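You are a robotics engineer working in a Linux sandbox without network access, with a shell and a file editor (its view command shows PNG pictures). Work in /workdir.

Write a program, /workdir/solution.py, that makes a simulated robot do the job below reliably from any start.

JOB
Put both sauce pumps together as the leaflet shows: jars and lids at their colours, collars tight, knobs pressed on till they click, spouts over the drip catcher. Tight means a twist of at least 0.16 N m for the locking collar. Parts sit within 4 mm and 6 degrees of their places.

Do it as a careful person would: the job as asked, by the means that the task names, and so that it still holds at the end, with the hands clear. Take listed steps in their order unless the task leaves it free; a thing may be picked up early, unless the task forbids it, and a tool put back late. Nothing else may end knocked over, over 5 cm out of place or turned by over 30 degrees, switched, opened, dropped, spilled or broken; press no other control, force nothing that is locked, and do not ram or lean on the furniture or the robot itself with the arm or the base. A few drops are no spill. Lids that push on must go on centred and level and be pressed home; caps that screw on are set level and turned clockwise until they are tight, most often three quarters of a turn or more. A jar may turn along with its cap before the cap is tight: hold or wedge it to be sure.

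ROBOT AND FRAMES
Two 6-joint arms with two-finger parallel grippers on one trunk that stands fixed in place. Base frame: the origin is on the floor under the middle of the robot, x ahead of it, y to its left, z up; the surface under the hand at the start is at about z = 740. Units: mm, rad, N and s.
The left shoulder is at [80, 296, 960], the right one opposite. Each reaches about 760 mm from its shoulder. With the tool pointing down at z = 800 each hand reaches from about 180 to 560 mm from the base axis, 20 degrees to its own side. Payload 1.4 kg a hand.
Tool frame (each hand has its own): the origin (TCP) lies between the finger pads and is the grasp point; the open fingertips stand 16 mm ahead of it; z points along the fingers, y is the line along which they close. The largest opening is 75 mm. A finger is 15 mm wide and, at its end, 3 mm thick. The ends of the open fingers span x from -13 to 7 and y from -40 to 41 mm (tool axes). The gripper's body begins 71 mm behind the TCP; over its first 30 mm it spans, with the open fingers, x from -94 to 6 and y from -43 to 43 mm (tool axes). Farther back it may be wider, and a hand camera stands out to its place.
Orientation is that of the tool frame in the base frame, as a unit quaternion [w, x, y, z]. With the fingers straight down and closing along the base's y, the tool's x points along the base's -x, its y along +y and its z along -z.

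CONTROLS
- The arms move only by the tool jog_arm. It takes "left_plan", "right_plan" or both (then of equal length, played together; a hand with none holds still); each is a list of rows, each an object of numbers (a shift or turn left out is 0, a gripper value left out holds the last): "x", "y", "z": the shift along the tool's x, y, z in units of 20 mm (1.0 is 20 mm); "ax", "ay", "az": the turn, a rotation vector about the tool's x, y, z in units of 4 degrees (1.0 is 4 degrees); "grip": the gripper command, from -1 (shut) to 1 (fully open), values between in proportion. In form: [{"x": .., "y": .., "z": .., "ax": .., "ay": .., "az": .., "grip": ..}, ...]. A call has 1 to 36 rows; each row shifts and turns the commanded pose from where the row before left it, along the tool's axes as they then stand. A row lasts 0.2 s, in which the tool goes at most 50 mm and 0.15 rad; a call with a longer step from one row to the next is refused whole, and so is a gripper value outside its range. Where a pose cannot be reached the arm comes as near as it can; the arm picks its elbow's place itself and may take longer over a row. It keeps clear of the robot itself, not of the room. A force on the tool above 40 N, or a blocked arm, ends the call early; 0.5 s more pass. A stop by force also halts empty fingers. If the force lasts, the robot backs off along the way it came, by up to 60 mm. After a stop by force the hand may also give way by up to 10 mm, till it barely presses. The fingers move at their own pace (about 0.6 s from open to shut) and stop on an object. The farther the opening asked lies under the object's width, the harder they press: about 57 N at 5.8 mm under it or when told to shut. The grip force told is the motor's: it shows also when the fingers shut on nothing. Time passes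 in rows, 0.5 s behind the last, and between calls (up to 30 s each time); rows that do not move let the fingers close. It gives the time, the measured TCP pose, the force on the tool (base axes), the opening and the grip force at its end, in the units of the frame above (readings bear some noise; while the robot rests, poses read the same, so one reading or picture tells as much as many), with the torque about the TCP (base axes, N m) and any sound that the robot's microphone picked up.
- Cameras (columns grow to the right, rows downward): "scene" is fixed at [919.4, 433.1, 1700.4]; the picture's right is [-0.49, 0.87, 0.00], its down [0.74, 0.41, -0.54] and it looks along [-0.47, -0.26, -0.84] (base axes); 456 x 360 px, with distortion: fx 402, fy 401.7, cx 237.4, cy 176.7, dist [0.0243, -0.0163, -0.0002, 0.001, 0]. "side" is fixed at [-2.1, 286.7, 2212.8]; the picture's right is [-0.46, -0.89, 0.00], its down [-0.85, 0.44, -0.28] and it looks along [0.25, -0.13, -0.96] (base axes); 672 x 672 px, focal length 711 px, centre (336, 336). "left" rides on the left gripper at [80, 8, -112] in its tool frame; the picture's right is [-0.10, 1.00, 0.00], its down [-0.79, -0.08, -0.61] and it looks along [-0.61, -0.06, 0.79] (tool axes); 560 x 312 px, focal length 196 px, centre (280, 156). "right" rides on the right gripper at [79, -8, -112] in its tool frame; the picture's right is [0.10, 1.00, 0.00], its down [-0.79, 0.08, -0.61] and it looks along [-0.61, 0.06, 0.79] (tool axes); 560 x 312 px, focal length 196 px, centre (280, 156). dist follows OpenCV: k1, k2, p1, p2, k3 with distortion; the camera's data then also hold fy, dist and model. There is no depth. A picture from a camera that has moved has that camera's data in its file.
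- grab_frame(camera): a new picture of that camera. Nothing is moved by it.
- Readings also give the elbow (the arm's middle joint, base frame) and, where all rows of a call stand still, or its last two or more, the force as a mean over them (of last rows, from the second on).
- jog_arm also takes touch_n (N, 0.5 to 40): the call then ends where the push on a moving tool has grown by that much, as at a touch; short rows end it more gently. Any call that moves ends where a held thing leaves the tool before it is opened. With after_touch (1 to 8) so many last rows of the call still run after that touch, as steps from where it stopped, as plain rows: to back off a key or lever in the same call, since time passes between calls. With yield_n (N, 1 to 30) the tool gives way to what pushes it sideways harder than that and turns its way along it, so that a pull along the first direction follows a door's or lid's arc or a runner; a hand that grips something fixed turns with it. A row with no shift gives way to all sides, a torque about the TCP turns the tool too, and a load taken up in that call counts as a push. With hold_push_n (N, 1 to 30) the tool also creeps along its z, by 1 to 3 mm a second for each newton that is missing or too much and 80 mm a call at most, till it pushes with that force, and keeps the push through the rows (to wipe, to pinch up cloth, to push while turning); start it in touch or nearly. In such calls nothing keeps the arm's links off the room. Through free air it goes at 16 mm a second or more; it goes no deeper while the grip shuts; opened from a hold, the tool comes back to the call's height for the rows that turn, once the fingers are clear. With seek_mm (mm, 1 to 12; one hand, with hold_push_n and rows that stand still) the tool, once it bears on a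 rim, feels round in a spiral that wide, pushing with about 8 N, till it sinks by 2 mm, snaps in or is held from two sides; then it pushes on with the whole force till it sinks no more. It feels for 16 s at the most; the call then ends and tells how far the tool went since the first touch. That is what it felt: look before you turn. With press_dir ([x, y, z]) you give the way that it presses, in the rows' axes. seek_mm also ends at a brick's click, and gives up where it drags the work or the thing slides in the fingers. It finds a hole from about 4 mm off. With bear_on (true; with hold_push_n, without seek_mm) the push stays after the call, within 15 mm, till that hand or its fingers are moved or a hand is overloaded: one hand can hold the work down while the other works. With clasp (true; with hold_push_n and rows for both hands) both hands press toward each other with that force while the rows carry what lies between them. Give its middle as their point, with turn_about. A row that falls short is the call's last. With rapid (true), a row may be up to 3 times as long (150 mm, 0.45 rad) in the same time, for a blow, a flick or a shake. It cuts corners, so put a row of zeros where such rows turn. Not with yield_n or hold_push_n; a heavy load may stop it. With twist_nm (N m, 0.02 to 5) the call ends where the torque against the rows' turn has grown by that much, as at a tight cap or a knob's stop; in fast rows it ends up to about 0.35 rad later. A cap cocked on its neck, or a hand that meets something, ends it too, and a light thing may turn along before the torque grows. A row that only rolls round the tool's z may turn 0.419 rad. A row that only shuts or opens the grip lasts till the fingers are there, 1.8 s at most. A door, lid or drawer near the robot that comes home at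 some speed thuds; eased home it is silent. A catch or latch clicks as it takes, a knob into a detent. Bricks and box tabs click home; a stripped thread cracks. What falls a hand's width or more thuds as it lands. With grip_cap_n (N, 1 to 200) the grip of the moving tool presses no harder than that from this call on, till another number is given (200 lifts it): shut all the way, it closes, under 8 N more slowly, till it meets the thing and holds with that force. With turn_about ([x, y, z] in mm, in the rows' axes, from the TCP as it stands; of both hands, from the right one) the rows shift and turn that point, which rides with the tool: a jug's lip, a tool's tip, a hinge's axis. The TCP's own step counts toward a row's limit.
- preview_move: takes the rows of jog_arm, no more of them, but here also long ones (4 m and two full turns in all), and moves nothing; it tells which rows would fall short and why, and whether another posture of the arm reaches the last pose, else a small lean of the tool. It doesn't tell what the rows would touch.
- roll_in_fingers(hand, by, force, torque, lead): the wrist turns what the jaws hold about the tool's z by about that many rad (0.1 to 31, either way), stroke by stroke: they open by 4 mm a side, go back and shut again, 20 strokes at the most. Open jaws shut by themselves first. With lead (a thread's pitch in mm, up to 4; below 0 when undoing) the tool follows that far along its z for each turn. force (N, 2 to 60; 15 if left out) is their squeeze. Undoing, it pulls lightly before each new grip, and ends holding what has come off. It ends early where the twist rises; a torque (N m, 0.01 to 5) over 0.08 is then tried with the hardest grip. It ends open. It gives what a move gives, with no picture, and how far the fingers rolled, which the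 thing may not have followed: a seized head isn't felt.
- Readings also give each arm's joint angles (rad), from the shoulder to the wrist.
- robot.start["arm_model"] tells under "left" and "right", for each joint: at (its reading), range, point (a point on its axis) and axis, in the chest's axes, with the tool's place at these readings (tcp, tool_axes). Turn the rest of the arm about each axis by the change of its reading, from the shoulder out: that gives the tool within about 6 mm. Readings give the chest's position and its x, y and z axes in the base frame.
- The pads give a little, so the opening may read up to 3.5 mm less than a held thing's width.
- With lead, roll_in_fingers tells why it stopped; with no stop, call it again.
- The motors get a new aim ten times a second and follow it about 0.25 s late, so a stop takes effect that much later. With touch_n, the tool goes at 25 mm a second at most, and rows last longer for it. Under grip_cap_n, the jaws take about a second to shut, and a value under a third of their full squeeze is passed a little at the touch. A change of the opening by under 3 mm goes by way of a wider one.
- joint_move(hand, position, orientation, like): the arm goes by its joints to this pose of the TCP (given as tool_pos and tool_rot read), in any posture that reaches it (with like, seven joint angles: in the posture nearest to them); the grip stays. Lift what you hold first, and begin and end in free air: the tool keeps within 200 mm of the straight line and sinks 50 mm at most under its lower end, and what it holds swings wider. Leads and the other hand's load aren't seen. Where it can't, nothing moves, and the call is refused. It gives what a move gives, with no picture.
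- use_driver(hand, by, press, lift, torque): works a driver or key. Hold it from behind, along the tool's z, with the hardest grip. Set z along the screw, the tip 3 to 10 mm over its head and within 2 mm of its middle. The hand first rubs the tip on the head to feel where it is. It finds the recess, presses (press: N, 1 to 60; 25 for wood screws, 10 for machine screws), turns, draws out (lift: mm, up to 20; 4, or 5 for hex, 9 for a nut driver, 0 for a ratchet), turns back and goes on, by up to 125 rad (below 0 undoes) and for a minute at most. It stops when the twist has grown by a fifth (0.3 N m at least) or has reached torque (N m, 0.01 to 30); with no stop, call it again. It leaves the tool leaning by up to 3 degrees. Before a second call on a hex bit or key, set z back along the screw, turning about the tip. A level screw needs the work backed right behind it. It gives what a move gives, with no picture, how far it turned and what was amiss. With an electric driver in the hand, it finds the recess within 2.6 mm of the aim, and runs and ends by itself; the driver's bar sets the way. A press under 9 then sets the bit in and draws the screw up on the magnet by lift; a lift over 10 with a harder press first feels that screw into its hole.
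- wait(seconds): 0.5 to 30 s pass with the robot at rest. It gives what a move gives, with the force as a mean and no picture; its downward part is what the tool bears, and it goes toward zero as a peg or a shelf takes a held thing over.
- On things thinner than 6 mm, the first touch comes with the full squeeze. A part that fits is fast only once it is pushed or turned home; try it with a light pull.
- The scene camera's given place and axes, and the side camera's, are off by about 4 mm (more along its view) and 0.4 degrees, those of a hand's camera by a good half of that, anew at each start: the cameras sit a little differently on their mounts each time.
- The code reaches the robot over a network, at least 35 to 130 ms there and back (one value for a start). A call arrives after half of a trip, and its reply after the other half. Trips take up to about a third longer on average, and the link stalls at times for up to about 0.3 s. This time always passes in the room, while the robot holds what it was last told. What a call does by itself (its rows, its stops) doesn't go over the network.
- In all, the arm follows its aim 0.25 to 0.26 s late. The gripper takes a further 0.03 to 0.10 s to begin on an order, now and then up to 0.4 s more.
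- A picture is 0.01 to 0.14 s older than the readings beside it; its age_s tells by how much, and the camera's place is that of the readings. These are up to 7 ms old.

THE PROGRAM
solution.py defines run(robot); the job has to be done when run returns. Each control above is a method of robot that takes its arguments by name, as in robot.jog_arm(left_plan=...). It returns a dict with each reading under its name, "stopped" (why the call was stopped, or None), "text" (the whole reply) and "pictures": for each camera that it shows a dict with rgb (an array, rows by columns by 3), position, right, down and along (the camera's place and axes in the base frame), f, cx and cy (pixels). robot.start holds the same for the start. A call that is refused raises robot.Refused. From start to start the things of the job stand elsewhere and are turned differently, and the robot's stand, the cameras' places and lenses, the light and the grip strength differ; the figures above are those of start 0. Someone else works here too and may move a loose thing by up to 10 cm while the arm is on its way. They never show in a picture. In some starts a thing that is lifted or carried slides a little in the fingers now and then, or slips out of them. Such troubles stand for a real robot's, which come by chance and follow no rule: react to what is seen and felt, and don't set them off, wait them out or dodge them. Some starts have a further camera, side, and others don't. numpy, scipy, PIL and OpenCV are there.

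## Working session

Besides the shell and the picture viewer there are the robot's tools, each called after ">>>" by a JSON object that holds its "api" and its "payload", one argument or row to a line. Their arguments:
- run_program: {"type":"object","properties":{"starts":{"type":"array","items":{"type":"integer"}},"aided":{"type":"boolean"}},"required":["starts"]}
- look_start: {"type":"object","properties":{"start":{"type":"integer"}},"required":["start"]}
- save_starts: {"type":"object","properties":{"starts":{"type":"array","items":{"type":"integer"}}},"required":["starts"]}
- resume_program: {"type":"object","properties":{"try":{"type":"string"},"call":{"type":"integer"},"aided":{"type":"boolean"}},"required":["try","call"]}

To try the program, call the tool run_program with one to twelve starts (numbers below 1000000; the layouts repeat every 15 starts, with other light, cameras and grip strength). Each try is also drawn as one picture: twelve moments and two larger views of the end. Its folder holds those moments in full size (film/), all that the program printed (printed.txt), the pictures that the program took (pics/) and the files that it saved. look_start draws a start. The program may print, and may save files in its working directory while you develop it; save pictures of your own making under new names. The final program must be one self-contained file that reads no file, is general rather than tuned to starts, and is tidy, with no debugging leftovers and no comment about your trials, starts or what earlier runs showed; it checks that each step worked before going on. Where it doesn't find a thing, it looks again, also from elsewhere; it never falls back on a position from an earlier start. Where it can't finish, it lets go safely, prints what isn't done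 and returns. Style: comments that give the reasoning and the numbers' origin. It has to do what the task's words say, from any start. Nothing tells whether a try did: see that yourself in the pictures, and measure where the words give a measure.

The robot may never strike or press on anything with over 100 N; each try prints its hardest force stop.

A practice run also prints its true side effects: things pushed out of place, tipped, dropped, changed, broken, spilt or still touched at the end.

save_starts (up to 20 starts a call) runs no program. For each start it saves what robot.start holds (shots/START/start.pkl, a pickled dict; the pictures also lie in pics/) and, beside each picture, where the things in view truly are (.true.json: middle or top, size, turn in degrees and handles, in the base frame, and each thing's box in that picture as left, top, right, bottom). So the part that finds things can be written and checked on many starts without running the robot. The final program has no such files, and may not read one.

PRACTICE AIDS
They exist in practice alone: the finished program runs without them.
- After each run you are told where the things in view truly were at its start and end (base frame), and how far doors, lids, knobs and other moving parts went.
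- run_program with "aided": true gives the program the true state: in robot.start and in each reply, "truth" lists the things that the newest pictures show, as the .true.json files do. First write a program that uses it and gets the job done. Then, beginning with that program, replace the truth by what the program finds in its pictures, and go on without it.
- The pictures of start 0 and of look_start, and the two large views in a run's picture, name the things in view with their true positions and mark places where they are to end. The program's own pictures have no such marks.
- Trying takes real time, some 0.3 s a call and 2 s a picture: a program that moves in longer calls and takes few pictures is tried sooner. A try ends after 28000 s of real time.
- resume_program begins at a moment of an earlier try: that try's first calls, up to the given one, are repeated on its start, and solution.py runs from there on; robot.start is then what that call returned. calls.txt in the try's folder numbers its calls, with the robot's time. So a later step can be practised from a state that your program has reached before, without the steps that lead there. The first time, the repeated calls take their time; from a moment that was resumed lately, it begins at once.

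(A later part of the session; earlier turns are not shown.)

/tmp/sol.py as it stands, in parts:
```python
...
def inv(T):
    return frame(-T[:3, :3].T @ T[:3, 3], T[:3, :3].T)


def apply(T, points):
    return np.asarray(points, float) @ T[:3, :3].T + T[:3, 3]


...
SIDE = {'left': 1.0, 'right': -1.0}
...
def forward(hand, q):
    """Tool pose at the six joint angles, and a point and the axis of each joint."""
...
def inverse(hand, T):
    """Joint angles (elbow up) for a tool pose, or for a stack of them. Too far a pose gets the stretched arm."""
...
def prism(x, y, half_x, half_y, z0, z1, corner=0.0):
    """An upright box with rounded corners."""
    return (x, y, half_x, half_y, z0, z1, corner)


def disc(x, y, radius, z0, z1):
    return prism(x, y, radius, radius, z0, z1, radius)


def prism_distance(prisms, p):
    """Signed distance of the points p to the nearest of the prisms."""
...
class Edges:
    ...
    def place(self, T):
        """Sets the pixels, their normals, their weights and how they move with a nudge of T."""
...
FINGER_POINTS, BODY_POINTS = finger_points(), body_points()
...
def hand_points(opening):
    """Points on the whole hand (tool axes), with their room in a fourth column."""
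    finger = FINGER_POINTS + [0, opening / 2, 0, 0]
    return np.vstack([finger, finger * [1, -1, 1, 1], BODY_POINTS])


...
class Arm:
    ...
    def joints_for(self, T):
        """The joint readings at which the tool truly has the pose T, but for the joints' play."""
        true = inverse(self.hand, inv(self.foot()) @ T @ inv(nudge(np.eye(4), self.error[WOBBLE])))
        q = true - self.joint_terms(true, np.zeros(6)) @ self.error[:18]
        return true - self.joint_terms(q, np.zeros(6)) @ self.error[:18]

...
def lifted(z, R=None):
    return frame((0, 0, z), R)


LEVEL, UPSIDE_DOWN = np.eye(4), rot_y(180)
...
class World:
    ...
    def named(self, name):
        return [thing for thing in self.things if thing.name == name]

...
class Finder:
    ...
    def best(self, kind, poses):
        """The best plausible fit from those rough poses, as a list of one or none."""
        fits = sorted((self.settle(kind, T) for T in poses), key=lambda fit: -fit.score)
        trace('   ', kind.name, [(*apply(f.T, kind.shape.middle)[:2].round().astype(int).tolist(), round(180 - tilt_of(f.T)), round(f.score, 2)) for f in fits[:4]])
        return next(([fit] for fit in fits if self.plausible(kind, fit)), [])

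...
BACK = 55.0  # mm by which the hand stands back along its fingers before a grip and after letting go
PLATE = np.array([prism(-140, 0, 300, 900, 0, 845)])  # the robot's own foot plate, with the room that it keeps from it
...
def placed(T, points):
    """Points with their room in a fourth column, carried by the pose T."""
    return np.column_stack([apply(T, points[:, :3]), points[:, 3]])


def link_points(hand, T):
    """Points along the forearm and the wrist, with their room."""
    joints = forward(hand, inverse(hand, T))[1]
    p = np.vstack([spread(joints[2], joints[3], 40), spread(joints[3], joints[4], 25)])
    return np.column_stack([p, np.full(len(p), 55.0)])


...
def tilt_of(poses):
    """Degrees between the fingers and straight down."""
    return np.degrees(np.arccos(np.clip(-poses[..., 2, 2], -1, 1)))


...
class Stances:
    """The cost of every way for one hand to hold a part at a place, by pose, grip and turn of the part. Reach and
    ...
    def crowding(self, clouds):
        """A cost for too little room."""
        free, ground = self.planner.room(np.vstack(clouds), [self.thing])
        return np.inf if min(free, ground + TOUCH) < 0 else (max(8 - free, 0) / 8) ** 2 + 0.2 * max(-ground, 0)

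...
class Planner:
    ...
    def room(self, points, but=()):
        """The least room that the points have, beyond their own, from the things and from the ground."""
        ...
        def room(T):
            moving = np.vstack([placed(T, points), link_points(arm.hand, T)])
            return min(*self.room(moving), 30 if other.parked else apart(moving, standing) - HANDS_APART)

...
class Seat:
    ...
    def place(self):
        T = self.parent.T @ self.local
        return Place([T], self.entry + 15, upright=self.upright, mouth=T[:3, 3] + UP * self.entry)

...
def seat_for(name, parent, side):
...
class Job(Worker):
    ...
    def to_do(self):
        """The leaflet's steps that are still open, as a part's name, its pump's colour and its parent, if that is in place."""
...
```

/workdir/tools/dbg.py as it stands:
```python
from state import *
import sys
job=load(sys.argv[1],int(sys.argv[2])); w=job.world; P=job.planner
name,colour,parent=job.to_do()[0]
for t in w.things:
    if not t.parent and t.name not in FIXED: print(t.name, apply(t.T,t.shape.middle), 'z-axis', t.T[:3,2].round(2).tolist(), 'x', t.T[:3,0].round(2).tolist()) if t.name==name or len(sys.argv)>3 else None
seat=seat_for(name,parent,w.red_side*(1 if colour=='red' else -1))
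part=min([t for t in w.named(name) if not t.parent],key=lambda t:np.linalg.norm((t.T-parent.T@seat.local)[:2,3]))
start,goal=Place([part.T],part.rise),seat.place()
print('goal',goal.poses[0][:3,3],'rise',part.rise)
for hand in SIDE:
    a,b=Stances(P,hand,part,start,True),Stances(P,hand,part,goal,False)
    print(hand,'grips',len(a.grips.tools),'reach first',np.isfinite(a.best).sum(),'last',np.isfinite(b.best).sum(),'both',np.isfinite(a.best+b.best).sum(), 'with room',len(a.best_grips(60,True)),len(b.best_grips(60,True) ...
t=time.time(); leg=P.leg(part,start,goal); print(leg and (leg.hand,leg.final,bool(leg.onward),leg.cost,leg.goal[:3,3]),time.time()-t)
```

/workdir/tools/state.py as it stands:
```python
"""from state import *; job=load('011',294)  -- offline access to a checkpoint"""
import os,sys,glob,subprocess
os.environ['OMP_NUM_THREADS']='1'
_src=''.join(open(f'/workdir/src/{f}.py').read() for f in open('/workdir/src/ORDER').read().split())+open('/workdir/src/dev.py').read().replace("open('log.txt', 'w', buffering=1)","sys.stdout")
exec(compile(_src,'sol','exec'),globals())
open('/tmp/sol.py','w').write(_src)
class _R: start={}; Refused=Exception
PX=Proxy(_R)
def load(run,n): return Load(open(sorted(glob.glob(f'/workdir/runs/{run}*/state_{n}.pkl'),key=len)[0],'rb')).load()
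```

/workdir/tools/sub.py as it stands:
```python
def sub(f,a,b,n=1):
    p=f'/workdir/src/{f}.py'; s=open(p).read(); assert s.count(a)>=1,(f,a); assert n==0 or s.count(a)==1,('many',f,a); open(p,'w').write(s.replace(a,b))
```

```bash
cd /workdir/tools; cat > body2.py <<'EOF'
from state import *
from scipy.optimize import least_squares
B,OK,D=pickle.load(open('/tmp/body.pkl','rb'))
H=hand_points(30); nf=2*len(FINGER_POINTS)
grp=np.r_[np.zeros(nf),np.where(BODY_POINTS[:,3]==9,1,np.where(BODY_POINTS[:,3]==44,2,np.where(BODY_POINTS[:,3]==37,3,4)))].astype(int)
P=np.array([placed(T,H) for h,T,s in B]); P[:,:,1]*=np.array([SIDE[h] for h,T,s in B])[:,None]
def parts(x,P):
    fx,top,hy,R,ctop=x[:5]
    d=np.stack([P[...,0]-fx,np.abs(P[...,1])-hy,P[...,2]-top],-1); plate=np.linalg.norm(np.maximum(d,0),axis=-1)+np.minimum(d.max(-1),0)
    d=np.stack([np.hypot(P[...,0]-60,np.abs(P[...,1])-300)-R,P[...,2]-ctop],-1); cyl=np.linalg.norm(np.maximum(d,0),axis=-1)+np.minimum(d.max(-1),0)
    own=P[...,3]+np.r_[0,x[5:9]][grp]
    return plate-own,cyl-own
def f(x):
    a,b=parts(x,P); return np.minimum(a,b).min(1)
r=least_squares(f,[162,859,435,80,1000,0,0,0,0],loss='soft_l1',f_scale=3,diff_step=None,x_scale=5,max_nfev=40)
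print(r.x); v=f(r.x); print(np.percentile(v,[0,1,5,25,50,75,95,99,100]))
a,b=parts(r.x,P)
for k in np.argsort(-v)[:25]:
    h,T,s=B[k]; print(h,T[:3,3],round(v[k]),'plate',round(a[k].min()),grp[a[k].argmin()],'cyl',round(b[k].min()),grp[b[k].argmin()],P[k,b[k].argmin(),:3],inverse(h,T).round(2).tolist())
for g in range(5):
    m=(grp[a.argmin(1)]==g)&(a.min(1)<b.min(1)); print(g,m.sum(),np.percentile(v[m],[5,50,95]) if m.any() else '')
EOF
python3 body2.py
```

```text
[ 158.7  855.   712.4   59.6 1279.6  -77.3 -597.6 -298.1 -935.8]
[-75.1 -39.4 -14.5  -3.8  -0.4   4.4  62.   98.9 119. ]
right [133.   18.6 992.7] 119 plate 119 0 cyl 178 0 [  91.5  -58.4 1044.5] [-1.54, 0.15, 1.64, 1.32, 0.93, -1.61]
left [307.   37.3 752.4] 108 plate 108 0 cyl 278 0 [283.   40.3 807.5] [1.05, 1.08, 1.32, 1.17, 2.3, 1.02]
right [ 307.  -250.6  779.7] 104 plate 104 0 cyl 151 0 [276.  277.  840.2] [-0.3, 0.12, 2.66, -0.04, 1.37, -0.14]
right [ 301.  -288.1  757.7] 104 plate 104 0 cyl 151 0 [275.  274.9 820.9] [-0.44, 0.42, 2.5, 0.09, 0.94, -0.18]
right [307.   57.3 750.2] 102 plate 102 0 cyl 211 0 [ 267.4 -116.1  781.2] [-1.12, 1.22, 0.92, 1.23, 0.97, -0.9]
right [301.  -18.9 762.5] 102 plate 102 0 cyl 256 0 [278.   63.1 821.7] [-0.89, 0.55, 2.05, 0.26, 1.33, -0.72]
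right [ 301.  -406.4  783.6] 101 plate 101 0 cyl 169 0 [274.7 394.4 855.4] [0.69, 0.38, 2.31, 0.39, 2.14, 0.47]
right [ 319.  -428.3  796.7] 101 plate 101 0 cyl 160 0 [265.6 394.3 841.2] [0.72, 0.14, 2.73, -0.35, 2.15, 0.51]
right [ 295.  -111.5  786.7] 100 plate 100 0 cyl 171 0 [265.1 181.  803. ] [-0.27, 0.37, 2.67, -0.48, 2.18, -0.72]
right [313.   66.9 754.4] 100 plate 100 0 cyl 234 0 [265.1 -81.5 813.4] [-1.0, 0.64, 2.15, -0.31, 1.29, -0.84]
left [301.  432.6 789.8] 100 plate 100 0 cyl 165 0 [277.1 377.2 838.2] [-0.41, 0.12, 2.6, -0.04, 1.65, -0.31]
right [ 319.  -203.4  792.9] 100 plate 100 0 cyl 151 0 [264.5 229.2 841.5] [-0.6, 0.12, 2.7, -0.2, 1.01, -0.59]
left [301.  321.7 785.9] 99 plate 99 0 cyl 142 0 [266.3 327.2 845.9] [0.06, 0.06, 2.69, -0.02, 1.82, 0.11]
left [289.   14.5 754.8] 99 plate 99 0 cyl 263 0 [274.   51.1 821.3] [0.91, 0.68, 1.85, 0.52, 1.78, 0.76]
right [313.  -91.1 761.2] 99 plate 99 0 cyl 214 0 [279.2 125.9 821.5] [-0.87, 0.45, 2.32, 0.03, 1.07, -0.52]
left [307.  -70.5 791.9] 98 plate 98 0 cyl 235 0 [275.8 -90.4 859.9] [0.99, 0.53, 2.06, 0.0, 1.83, 1.19]
right [295.   16.9 781.5] 98 plate 98 0 cyl 239 0 [262.9 -72.4 824.9] [-1.04, 0.83, 1.48, 0.91, 1.1, -0.93]
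right [313.  -64.5 760.6] 98 plate 98 0 cyl 210 0 [274.8 126.7 786.5] [-0.71, 0.45, 2.69, -0.8, 1.49, -0.67]
left [295.    5.9 750.1] 98 plate 98 0 cyl 249 0 [262.6 -59.5 775.9] [1.06, 1.14, 1.14, 1.25, 2.15, 0.92]
right [319.  -31.9 785.3] 97 plate 97 0 cyl 244 0 [262.2  65.6 825.7] [-1.05, 0.48, 2.25, -0.01, 0.79, -0.93]
left [307.  111.  786.4] 97 plate 97 0 cyl 210 0 [278.3 131.1 855.4] [0.88, 0.47, 2.15, 0.42, 2.14, 0.53]
right [ 295.  -179.6  754.4] 95 plate 95 0 cyl 163 0 [276.5 225.3 814.1] [-0.48, 0.3, 2.55, -0.03, 1.5, -0.26]
left [295.  103.6 802.7] 92 plate 92 0 cyl 213 0 [263.6 110.4 873.2] [0.95, 0.57, 1.94, 0.77, 2.23, 0.79]
right [289.   76.  769.5] 92 plate 92 0 cyl 216 0 [257.  -98.9 836.2] [-0.99, 0.69, 1.79, 0.32, 1.46, -0.79]
left [295.  126.5 797.3] 90 plate 90 0 cyl 161 0 [255.  184.9 828.5] [0.39, 0.13, 2.71, -0.27, 1.33, 0.8]
0 1188 [-14.5  -0.3  62.5]
1 0 
2 0 
3 0 
4 0 
```

```bash
cd /workdir/tools; sed -i 's/r=least_squares(f,.*/r=least_squares(f,[160,856,435,60,950,0,0,0,0],loss="cauchy",f_scale=4,x_scale=5,max_nfev=40,bounds=([140,830,380,30,880,-15,-15,-15,-15],[180,880,600,110,1100,20,20,20,20]))/; s/\[:25\]/[:22]/' body2.py; python3 body2.py
```

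```text
[ 156.6  853.4  431.3   47.8 1015.3  -11.5  -10.3  -15.   -15. ]
[-30.5 -17.6  -9.7  -3.2  -0.3   2.4   5.6  11.  120.6]
right [133.   18.6 992.7] 121 plate 121 0 cyl 192 0 [  91.5  -58.4 1044.5] [-1.54, 0.15, 1.64, 1.32, 0.93, -1.61]
right [163.   80.7 920.3] 38 plate 38 0 cyl 65 1 [  98.2 -196.8  970.9] [-1.6, 0.84, 1.12, 1.44, 0.93, 0.45]
right [133.   -9.3 901.6] 28 plate 28 0 cyl 196 0 [105.7  54.3 959.7] [-1.49, 0.04, 2.11, 0.88, 1.02, -1.6]
right [ 151.  -390.9 1026. ] 23 plate 147 0 cyl 23 0 [  88.6  361.1 1036.2] [1.88, -0.98, 2.32, 1.42, 2.34, 0.04]
left [168.7 344.5 902.5] 16 plate 31 0 cyl 16 0 [129.9 307.8 958.5] [-0.08, -0.67, 2.57, 1.22, 2.04, 1.53]
right [ 163.  -307.3  906.9] 13 plate 33 0 cyl 13 3 [ 114.3  348.4 1040.3] [-0.53, -0.45, 2.52, 1.18, 1.35, 0.55]
left [151.  455.2 773.6] 13 plate 13 0 cyl 21 3 [ 97.1 382.9 890.8] [-1.29, 0.24, 2.56, 0.37, 1.32, 0.07]
right [ 223.  -250.3  872.5] 12 plate 12 3 cyl 43 3 [ 88.7 190.6 888.3] [-0.88, -0.56, 2.76, 0.74, 0.74, -1.24]
right [ 169.  -227.8  965.2] 12 plate 87 0 cyl 12 3 [  88.1  318.5 1049.4] [-1.57, -0.68, 2.49, 1.29, 0.87, 0.04]
right [ 151.  -285.1  928. ] 11 plate 54 0 cyl 11 0 [121.4 281.2 980.2] [-0.03, -0.49, 2.4, 1.41, 1.39, -1.33]
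right [ 183.8 -304.4  857.5] 11 plate 14 0 cyl 11 3 [139.7 284.2 997.1] [-0.16, 0.1, 2.38, 1.02, 1.39, -0.15]
right [ 187.  -233.2  771.6] 11 plate 11 0 cyl 13 3 [ 98.7 227.3 890. ] [-0.35, 0.07, 2.73, 0.33, 1.56, -0.5]
right [ 173.7 -295.5  917.5] 11 plate 46 0 cyl 11 0 [120.1 275.7 985.5] [-0.28, -0.72, 2.52, 1.3, 1.67, 1.65]
left [188.9 244.1 917.5] 11 plate 50 0 cyl 11 0 [ 87.1 241.2 984. ] [0.7, -0.62, 2.5, 1.27, 1.57, -2.02]
left [217.  460.1 940.1] 11 plate 81 3 cyl 11 3 [103.7 367.7 961.7] [-1.2, -0.67, 2.61, 0.53, 0.98, -0.15]
left [178.2 206.9 762.5] 11 plate 11 0 cyl 28 3 [ 99.  210.1 887.3] [0.48, 0.2, 2.67, 0.33, 1.54, 0.54]
left [151.  246.7 920.2] 11 plate 48 0 cyl 11 0 [122.6 284.6 982.8] [-0.2, -0.54, 2.52, 1.31, 1.38, 1.1]
left [241.  408.  902.1] 10 plate 78 0 cyl 10 3 [119.8 353.1 966.6] [-0.77, -0.46, 2.53, 0.64, 1.23, -0.16]
right [ 211.  -333.   858.6] 10 plate 42 0 cyl 10 3 [136.  275.5 972.3] [-0.34, 0.12, 2.42, 0.92, 0.99, -0.28]
right [ 217.6 -407.6  807.5] 10 plate 14 3 cyl 10 3 [101.7 368.  890.4] [0.7, -0.18, 2.74, 0.28, 1.77, 0.33]
right [175.  -60.5 879.4] 8 plate 8 0 cyl 186 3 [ 90.3  46.1 999.8] [-1.12, 0.47, 1.73, 1.28, 1.37, -0.86]
right [ 181.  -258.4  865.6] 7 plate 7 0 cyl 46 3 [ 145.9  222.8 1004.7] [-0.19, 0.1, 2.33, 1.09, 1.54, -0.55]
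0 827 [-5.2  0.7  5.3]
1 29 [-4.   0.5  5.3]
2 17 [-2.4 -0.2  4. ]
3 255 [-13.8  -3.8   2. ]
4 2 [-1.8 -0.4  0.9]
```

```bash
cd /workdir; grep -n -m12 -B3 "meet the robot" runs/032_start28/log.txt | cut -c1-260 | head -70; grep -c . runs/030_start13/log.txt; grep "LEG collar" runs/0*_start13/log.txt | head; ls runs/032_start28/state_* | sed 's/.*_//' | sort -n | tr '\n' ' '
```

```text
397- 673 1082 turned 1091 0.50 39.30 [ 1.3 -0.1 -0.3]
398- 675 1084 MARK 14 cpu 114
399- 675 1084 LEG collar [ 180.9 -264.4  745.2] right False False 6.70 39.60
400: 678 1093    << jog_arm {'right hand out of reach, approached as far as the arm can': "row 6 (row 6: the arm would meet the robot's body; short by 27.0 mm and 0.052 rad)"}
401- 678 1093 TROUBLE the right arm was stopped: out of reach
402- 678 1093 MARK 14 cpu 116
403- 678 1093 LEG collar [ 180.9 -264.4  745.2] right False False 6.70 39.60
404: 680 1096    << jog_arm {'right hand out of reach, approached as far as the arm can': "row 1 (row 1: the arm would meet the robot's body; short by 10.0 mm and 0.122 rad)"}
405- 680 1096 TROUBLE the right arm was stopped: out of reach
406- 680 1096 MARK 14 cpu 118
407- 680 1096 LEG collar [ 180.9 -264.4  745.2] right False False 7.70 39.60
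408: 682 1099    << jog_arm {'right hand out of reach, approached as far as the arm can': "row 1 (row 1: the arm would meet the robot's body; short by 34.0 mm and 0.105 rad)"}
409- 682 1099 TROUBLE the right arm was stopped: out of reach
410- 682 1099 MARK 14 cpu 119
411- 682 1099 LEG collar [ 180.9 -264.4  745.2] right False False 7.70 39.60
412: 683 1102    << jog_arm {'right hand out of reach, approached as far as the arm can': "row 1 (row 1: the arm would meet the robot's body; short by 7.0 mm and 0.122 rad)"}
--
415- 683 1102 LEG collar [ 180.9 -264.4  745.2] right False False 8.20 39.60
416- 685 1105    fit small mat:0.57/103/s0.7 collar:0.43/120/s0.4
417- 685 1105 change [-0.3  0.2 -0.1][0.2 0.2 0.1]
418: 686 1106    << jog_arm {'right hand out of reach, approached as far as the arm can': "row 2 (row 2: the arm would meet the robot's body; short by 4.0 mm and 0.0 rad)"}
419- 687 1108 TROUBLE the right arm was stopped: out of reach
420- 687 1108 MARK 14 cpu 122
421- 687 1108 LEG collar [ 181.  -264.1  745.2] right False False 8.20 39.60
422: 689 1114    << jog_arm {'right hand out of reach, approached as far as the arm can': "row 14 (row 14: the arm would meet the robot's body; short by 31.0 mm and 0.0 rad)"}
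--
428- 695 1129 at [3.8 0.  6.2]
429- 696 1129    fit small mat:0.56/13/s0.2! collar:0.00/0!
430- 696 1129 seen [ 3.9 -0.   6.2]
431: 697 1130    << jog_arm {'left hand out of reach, approached as far as the arm can': "row 1 (row 1: the arm would meet the robot's body; short by 3.0 mm and 0.017 rad)"}
432- 698 1131 TROUBLE the left arm was stopped: out of reach
433- 698 1131 MARK 14 cpu 128
434- 698 1131 LEG collar [ 182.3 -264.4  745.2] right False False 8.70 39.60
435: 702 1142    << jog_arm {'right hand out of reach, approached as far as the arm can': "row 6 (row 6: the arm would meet the robot's body; short by 27.0 mm and 0.052 rad)"}
436- 702 1142 TROUBLE the right arm was stopped: out of reach
437- 702 1142 MARK 14 cpu 130
438- 702 1142 LEG collar [ 182.3 -264.4  745.2] right False False 8.70 39.60
439: 704 1145    << jog_arm {'right hand out of reach, approached as far as the arm can': "row 1 (row 1: the arm would meet the robot's body; short by 7.0 mm and 0.105 rad)"}
--
442- 704 1145 LEG collar [ 182.3 -264.4  745.2] right False False 8.90 39.60
443- 707 1149    fit small mat:0.61/120/s0.4 collar:0.48/124/s0.5
444- 707 1149 change [ 0.   0.1 -0.2][ 0.1 -0.   0. ]
445: 708 1151    << jog_arm {'right hand out of reach, approached as far as the arm can': "row 4 (row 4: the arm would meet the robot's body; short by 7.0 mm and 0.0 rad)"}
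446- 709 1153 TROUBLE the right arm was stopped: out of reach
447- 709 1153 MARK 14 cpu 133
448- 709 1153 LEG collar [ 182.3 -264.3  745.4] right False False 9.00 39.60
449: 711 1158    << jog_arm {'right hand out of reach, approached as far as the arm can': "row 15 (row 15: the arm would meet the robot's body; short by 30.0 mm and 0.0 rad)"}
--
452- 711 1158 LEG collar [ 182.3 -264.3  745.4] left False False 9.50 39.60
453- 715 1170    fit small mat:0.56/141/s1.5 collar:0.56/90/s0.5
454- 715 1170 change [ 0.2 -0.   0.2][0.4 0.2 0.3]
455: 716 1171    << jog_arm {'left hand out of reach, approached as far as the arm can': "row 3 (row 3: the arm would meet the robot's body; short by 6.0 mm and 0.0 rad)"}
254
40.pkl 61.pkl 81.pkl 103.pkl 125.pkl 151.pkl 174.pkl 197.pkl 201.pkl 239.pkl 257.pkl 295.pkl 299.pkl 336.pkl 373.pkl 390.pkl 411.pkl 429.pkl 457.pkl 464.pkl 498.pkl 523.pkl 545.pkl 565.pkl 584.pkl 675.pkl 678.pkl 680.pkl 682.pkl 683.pkl 687.pkl 689.pkl 698.pkl 702.pkl 704.pkl 709.pkl 711.pkl 717.pkl 721.pkl 723.pkl 727.pkl 729.pkl 
```

```bash
cd /workdir; grep FOUND runs/032_start28/log.txt | cut -c1-520 | head -8; grep -h FOUND runs/030_start13/log.txt | head -1 | cut -c1-500; python3 - <<'EOF'
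import json,glob,numpy as np
for s in range(15):
    seen={}
    for f in glob.glob(f'/workdir/shots/{s}/**/*.true.json',recursive=True):
        d=json.load(open(f)); d=d if isinstance(d,list) else d.get('things',d)
        for t in d: seen[t['name']]=t
    print(s, sorted((round((t.get('middle') or t.get('top'))[0]),round((t.get('middle') or t.get('top'))[1]),n) for n,t in seen.items() if (t.get('middle') or t.get('top')))[:3])
EOF
```

```text
  40   58 FOUND in 18 missing [] loose redjar(327,422)t0 yellowjar(288,640)t0 redlid(270,297)t0 yellowlid(413,297)t0 stand(296,120)t0 catcher(183,490)t5 body(485,439)t0 body(606,555)t0 collar(204,-198)t0 collar(179,-264)t12 knob(354,-380)t0 knob(352,-229)t0 plunger(451,-53)t0 plunger(451,-123)t0 spout(505,-186)t96 spout(484,-319)t100 spring(498,161)t0 spring(220,-382)t0 ball(266,-59)t0 ball(173,-31)t0
 239  378 FOUND in 7 missing ['ball'] loose stand(295,119)t0 collar(203,-198)t1 collar(178,-264)t16 knob(353,-379)t0 knob(351,-229)t0 plunger(450,-53)t0 plunger(451,-123)t0 spout(505,-187)t98 spout(483,-318)t102 spring(498,161)t0 spring(219,-382)t0 ball(265,-59)t0
 295  457 FOUND in 8 missing [] loose stand(296,119)t0 collar(204,-198)t1 collar(178,-265)t16 knob(354,-379)t0 knob(351,-229)t0 plunger(451,-53)t0 plunger(451,-123)t0 spout(506,-186)t99 spout(483,-320)t102 spring(498,161)t0 spring(220,-382)t0 ball(173,-31)t0
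 336  528 FOUND in 7 missing ['ball'] loose stand(295,119)t0 collar(203,-199)t1 collar(178,-265)t16 knob(354,-379)t0 knob(352,-229)t0 plunger(450,-53)t0 plunger(450,-124)t0 spout(504,-187)t98 spout(483,-318)t101 spring(497,161)t0 spring(220,-382)t0
 373  583 FOUND in 6 missing [] loose stand(296,120)t0 collar(203,-198)t0 collar(178,-265)t16 knob(354,-379)t0 knob(351,-229)t0 plunger(450,-53)t0 plunger(451,-124)t0 spout(506,-188)t99 spout(484,-319)t100 spring(498,162)t0 spring(219,-382)t0 ball(173,-31)t0
 498  781 FOUND in 6 missing [] loose stand(296,120)t0 collar(203,-198)t1 collar(178,-264)t16 knob(353,-379)t0 knob(351,-229)t1 plunger(450,-124)t0 spout(505,-187)t97 spout(482,-319)t100 plunger(450,-53)t0
  40   57 FOUND in 60 missing [] loose redjar(331,422)t0 yellowjar(296,638)t0 redlid(271,300)t0 yellowlid(418,293)t0 stand(296,126)t0 catcher(187,490)t10 body(498,435)t0 body(620,548)t0 collar(185,-268)t13 collar(210,-201)t1 knob(358,-233)t0 knob(359,-384)t0 plunger(459,-57)t0 plunger(459,-127)t0 spout(512,-192)t98 spout(490,-325)t102 spring(509,157)t0 spring(225,-385)t0 ball(274,-62)t0 ball(182,-33)t0
0 []
1 []
2 []
3 []
4 []
5 []
6 []
7 []
8 []
9 []
10 []
11 []
12 []
13 []
14 []
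```

```bash
cd /workdir; sed -n 1,75p src/shape.py; cat tools/sub.py
```

```text
# ---------------------------------------------------------------- shapes

def prism(x, y, half_x, half_y, z0, z1, corner=0.0):
    """An upright box with rounded corners."""
    return (x, y, half_x, half_y, z0, z1, corner)


def disc(x, y, radius, z0, z1):
    return prism(x, y, radius, radius, z0, z1, radius)


def prism_distance(prisms, p):
    """Signed distance of the points p to the nearest of the prisms."""
    x, y, hx, hy, z0, z1, r = prisms.T[:, :, None]
    dx, dy = np.abs(p[:, 0] - x) - (hx - r), np.abs(p[:, 1] - y) - (hy - r)
    side = np.hypot(np.maximum(dx, 0), np.maximum(dy, 0)) + np.minimum(np.maximum(dx, dy), 0) - r
    dz = np.maximum(z0 - p[:, 2], p[:, 2] - z1)
    return (np.hypot(np.maximum(side, 0), np.maximum(dz, 0)) + np.minimum(np.maximum(side, dz), 0)).min(0)


def bar_distance(p, a, b, radius):
    a, b = np.asarray(a, float), np.asarray(b, float)
    t = np.clip((p - a) @ (b - a) / max((b - a) @ (b - a), 1e-9), 0, 1)
    return np.linalg.norm(p - a - t[:, None] * (b - a), axis=1) - radius


def spread(a, b, step):
    """Evenly spaced points between a and b, short of both ends."""
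    a, b = np.array(a, float), np.array(b, float)
    n = max(1, round(np.linalg.norm(b - a) / step))
    return a + (b - a) * ((np.arange(n) + 0.5) / n)[:, None]


class Shape:
    """A part as prisms less hollows, plus round bars. It gives distances (for sight lines and for the room that the
    hand needs) and the edges that a camera can see of it."""

    def __init__(self, solid, hollow=(), bars=(), lines=(), step=2.0, slack=0.0, core=None, tube=None, ball=None):
        self.core, self.tube, self.ball = core, tube, ball  # further cues for a fit, see Core, Gleam and Glint
        self.slack = slack  # mm by which its seen edges may stray, as on a coil of wire
        self.solid = np.array(solid, float).reshape(-1, 7)
        self.hollow = np.array(hollow, float).reshape(-1, 7) + [0, 0, 0, 0, -0.01, 0.01, 0]
        # A hollow that reaches a face is cut well through it.
        for h in self.hollow:
            for k, way in ((4, -1), (5, 1)):
                if prism_distance(self.solid, np.array([[h[0] + h[2] - 0.1, h[1], h[k] + 0.3 * way]]))[0] > 0:
                    h[k] += 60 * way
        self.bars = [(np.array(a, float), np.array(b, float), r) for a, b, r in bars]
        rows = []  # point, direction, radius: an edge has radius 0, else the point is on the axis of something round

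        def line(a, b, radius=0.0):
            rows.extend([*p, *unit(np.subtract(b, a)), radius] for p in spread(a, b, step))

        for x, y, hx, hy, z0, z1, r in list(solid) + list(hollow):
            corners = [(x + sx * (hx - r), y + sy * (hy - r)) for sx, sy in ((1, 1), (-1, 1), (-1, -1), (1, -1))]
            for k, c in enumerate(corners):
                if k == 0 or hx > r:
                    line((*c, z0), (*c, z1), r)
                n, out = corners[(k + 1) % 4], r * rot_z(90 * k + 90)[:2, 0]
                for z in (z0, z1):
                    if c != n:
                        line((*(c + out), z), (*(n + out), z))
                    if r:
                        for a in spread([k * math.pi / 2], [(k + 1) * math.pi / 2], min(step / r, 0.3))[:, 0]:
                            rows.append([c[0] + r * math.cos(a), c[1] + r * math.sin(a), z, -math.sin(a), math.cos(a), 0, 0])
        rows = [row for row in rows if row[6] or all(bar_distance(np.array([row[:3]]), *bar)[0] > 0.05 for bar in self.bars)]
        for a, b, r in self.bars:
            if (a != b).any():
                line(a, b, r)
        for a, b in lines:
            line(a, b)
        self.rows = np.array(rows, float).reshape(-1, 7)
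        ends = [(x + s * hx, y + s * hy, z) for x, y, hx, hy, z0, z1, r in solid for s, z in ((-1, z0), (1, z1))]
def sub(f,a,b,n=1):
    p=f'/workdir/src/{f}.py'; s=open(p).read(); assert s.count(a)>=1,(f,a); assert n==0 or s.count(a)==1,('many',f,a); open(p,'w').write(s.replace(a,b))
```

```bash
cd /workdir/tools; python3 - <<'EOF'
from sub import sub
sub('plan',"PLATE = np.array([prism(-140, 0, 300, 900, 0, 845)])  # the robot's own foot plate, with the room that it keeps from it\n",
"# The robot's foot plate and its arms' feet, as far out as preview_move refuses to take a hand.\nROBOT = np.array([prism(-140, 0, 299, 434, 0, 856), disc(60, 300, 52, 0, 1020), disc(60, -300, 52, 0, 1020)])\n")
sub('plan','''    def room(self, points, but=()):
        """The least room that the points have, beyond their own, from the things and from the ground."""
''','''    def room(self, points, but=(), as_read=LEVEL):
        """The least room that the points have, beyond their own, from the things and from the ground. The robot keeps
        clear of itself by its readings, so there the points also count where it takes them to be."""
''')
sub('plan',"free = min(30.0, (prism_distance(PLATE, p) - own).min() + 4) if low[0] < 200 else 30.0",
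"free = min([30.0] + [(prism_distance(ROBOT, q) - 0.65 * own).min() for q in (p, apply(as_read, p)) if low[0] < 210])")
sub('plan','''    def crowding(self, clouds):
        """A cost for too little room."""
        free, ground = self.planner.room(np.vstack(clouds), [self.thing])
''','''    def crowding(self, clouds, as_read):
        """A cost for too little room."""
        free, ground = self.planner.room(np.vstack(clouds), [self.thing], as_read)
''')
sub('plan',"        shut = hand_points(max(width - 2, 0))\n","        shut, as_read = hand_points(max(width - 2, 0)), self.planner.world.arms[self.hand].as_read(T)\n")
sub('plan',"cost = self.crowding(carrying + [link_points(self.hand, T)])","cost = self.crowding(carrying + [link_points(self.hand, T)], as_read)")
sub('plan','''            options = [(max(cost, self.crowding([placed(T @ lifted(-back), hand_points(opening)) for back in (0, 20, BACK)])) + extra,
                        opening) for opening, extra in choices]
''','''            ways = [T @ lifted(-back) for back in (0, 20, BACK)]
            options = [(max(cost, self.crowding([placed(U, hand_points(opening)) for U in ways], as_read)) + extra, opening)
                       for opening, extra in choices]
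''')
sub('plan',"return min(*self.room(moving), 30 if","return min(*self.room(moving, (), arm.as_read(T)), 30 if")
sub('arm','''    def joint_room(self, tools):''','''    def as_read(self, T):
        """The shift from the true tool pose T to the pose that the robot would read there."""
        return forward(self.hand, self.joints_for(T))[0] @ inv(T) if T[0, 3] < 380 else LEVEL

    def joint_room(self, tools):''')
EOF
cat > body3.py <<'EOF'
from state import *
B,OK,D=pickle.load(open('/tmp/body.pkl','rb'))
H=hand_points(30)
def now(hand,T,links):
    p=np.vstack([placed(T,H),link_points(hand,T)]) if links else placed(T,H); return (prism_distance(ROBOT,p[:,:3])-0.65*p[:,3]).min()
for links in (0,1):
    v=np.array([now(h,T,links) for h,T,s in B]); print('room at the boundary', np.percentile(v,[0,1,5,25,50,75,95,99,100]))
EOF
python3 body3.py; python3 dbg.py 032_start28 675
```

```text
room at the boundary [-32.5 -21.9 -15.2  -7.4  -3.5  -0.    2.7   5.2 118.4]
room at the boundary [-32.5 -21.9 -15.3  -7.4  -3.6  -0.1   2.7   5.2 118.4]
collar [ 178.3 -264.4  754.2] z-axis [-0.28, -0.0, 0.96] x [0.96, -0.0, 0.28]
goal [360.1 150.5 847.6] rise 22.0
left grips 264 reach first 52 last 6 both 0 with room 2 6
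right grips 264 reach first 40 last 0 both 0 with room 8 0
('right', False, False, np.float64(7.752054252289236), array([240. , -79.8, 748. ])) 1.3517296314239502
```

```bash
cd /workdir/tools; python3 - <<'EOF'
from sub import sub
sub('plan',"prism(-140, 0, 299, 434, 0, 856), disc(60, 300, 52, 0, 1020), disc(60, -300, 52, 0, 1020)","prism(-140, 0, 301, 436, 0, 858), disc(60, 300, 55, 0, 1020), disc(60, -300, 55, 0, 1020)")
EOF
python3 dbg.py 032_start28 675; python3 dbg.py 032_start16 462; python3 dbg.py 032_start18 238;  python3 dbg.py 032_start20 188; python3 dbg.py 024_start1 154;  python3 dbg.py 024_start7 117
```

```text
collar [ 178.3 -264.4  754.2] z-axis [-0.28, -0.0, 0.96] x [0.96, -0.0, 0.28]
goal [360.1 150.5 847.6] rise 22.0
left grips 264 reach first 52 last 6 both 0 with room 0 6
right grips 264 reach first 40 last 0 both 0 with room 4 0
None 1.2473516464233398
plunger [601.3 -78.1 792.1] z-axis [0.0, 0.0, 1.0] x [1.0, 0.0, -0.0]
plunger [444.2 -42.7 757.1] z-axis [0.92, 0.38, -0.07] x [-0.07, -0.01, -1.0]
goal [463.6 213.9 822.6] rise 22.0
left grips 1108 reach first 200 last 616 both 0 with room 60 60
right grips 1108 reach first 124 last 102 both 0 with room 60 60
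None 13.318037509918213
body [663.3 633.9 791.5] z-axis [0.0, 0.0, 1.0] x [0.76, 0.65, -0.0]
body [377.9 567.8 763.4] z-axis [0.78, 0.6, -0.17] x [0.13, 0.11, 0.99]
goal [418.2 148.5 751.6] rise 22.0
left grips 965 reach first 46 last 257 both 0 with room 18 60
right grips 965 reach first 0 last 72 both 0 with room 0 21
None 6.503972291946411
yellow lid [543.7 254.3 764.2] z-axis [-0.0, -0.0, 1.0] x [-0.02, -1.0, -0.0]
goal [454.7  50.5 833.8] rise 22.0
left grips 666 reach first 107 last 146 both 104 with room 60 0
right grips 666 reach first 0 last 114 both 0 with room 0 0
None 2.293626546859741Traceback (most recent call last):
  File "/workdir/tools/dbg.py", line 7, in <module>
    seat=seat_for(name,parent,w.red_side*(1 if colour=='red' else -1))
                              ^^^^^^^^^^
AttributeError: 'World' object has no attribute 'red_side'
Traceback (most recent call last):
  File "/workdir/tools/dbg.py", line 7, in <module>
    seat=seat_for(name,parent,w.red_side*(1 if colour=='red' else -1))
                              ^^^^^^^^^^
AttributeError: 'World' object has no attribute 'red_side'
```

```bash
cd /workdir/tools; sed -i 's/^def load(run,n): return \(.*\)$/def load(run,n):\n    job=\1\n    for arm in job.world.arms.values(): arm.__dict__.setdefault("failures", []); arm.__dict__.setdefault("bumped", False)\n    for t in job.world.things: t.__dict__.setdefault("lost", False); t.__dict__.setdefault("turned", 0)\n    job.planner.__dict__.setdefault("random", np.random.default_rng(0)); job.__dict__.setdefault("unconfirmed", []); job.world.__dict__.setdefault("misses", []); job.world.__dict__.setdefault("red_side", -1)\n    return job/' state.py
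cat > why.py <<'EOF'
from state import *
job=load('032_start20',188); w=job.world; P=job.planner
name,colour,parent=job.to_do()[0]
seat=seat_for(name,parent,w.red_side*(1 if colour=='red' else -1)); part=w.named(name)[0]
b=Stances(P,'left',part,seat.place(),False)
for g in np.argsort(b.best[0])[:146:18]:
    T=b.place.poses[0]@b.grips.tools[g]; out=[]
    pts=np.vstack([placed(T@lifted(-k),hand_points(64)) for k in (0,20,55)])
    for t in w.things:
        if t is part: continue
        f=P.room(pts,[u for u in w.things if u is not t])[0]
        if f<4: out.append((t.name,round(f,1)))
    print(round(tilt_of(T)),out)
for t in w.things: print(t.name, t.T[:3,3], t.lost, bool(t.parent)) if np.linalg.norm(t.T[:2,3]-parent.T[:2,3])<150 else 0
EOF
python3 why.py
```

```text
7 []
16 []
24 []
32 []
1 []
40 []
48 []
56 []
65 []
red jar [458.4 151.  747.6] False True
yellow jar [453.8  51.8 749.2] False True
red lid [460.2 151.8 832.5] False True
stand [424.  103.6 739.6] False False
catcher [364.  105.5 746.6] False True
body [458.1 151.6 751.6] False True
body [453.6  51.4 751.8] False True
spring [420.7 -94.3 770.2] False False
ball [549.7 -40.  746.4] False False
```

```bash
cd /workdir/tools; cat >> why.py <<'EOF'
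for g in np.argsort(b.best[0])[:146:30]:
    T=b.place.poses[0]@b.grips.tools[g]; width=b.grips.widths[g]
    shut=hand_points(width-2)
    for nm,pts in (('shut',placed(T,shut)),('links',link_points('left',T))):
        out=[(t.name,round(P.room(pts,[u for u in w.things if u is not t])[0],1)) for t in w.things if t is not part]
        print(nm,[o for o in out if o[1]<5])
print(inv(parent.T)@parent.parent.T, seat.local, parent.name)
EOF
python3 why.py | tail -16
```

```text
links []
shut [('yellow jar', np.float64(-0.7))]
links []
shut [('yellow jar', np.float64(-0.6))]
links []
shut [('yellow jar', np.float64(-0.7))]
links []
shut [('yellow jar', np.float64(-0.7))]
links []
[[ 1.  -0.  -0.  -0.3]
 [ 0.   1.  -0.   0.2]
 [ 0.   0.   1.  -2.6]
 [ 0.   0.   0.   1. ]] [[ 1.  0.  0.  0.]
 [ 0.  1.  0.  0.]
 [ 0.  0.  1. 82.]
 [ 0.  0.  0.  1.]] body
```

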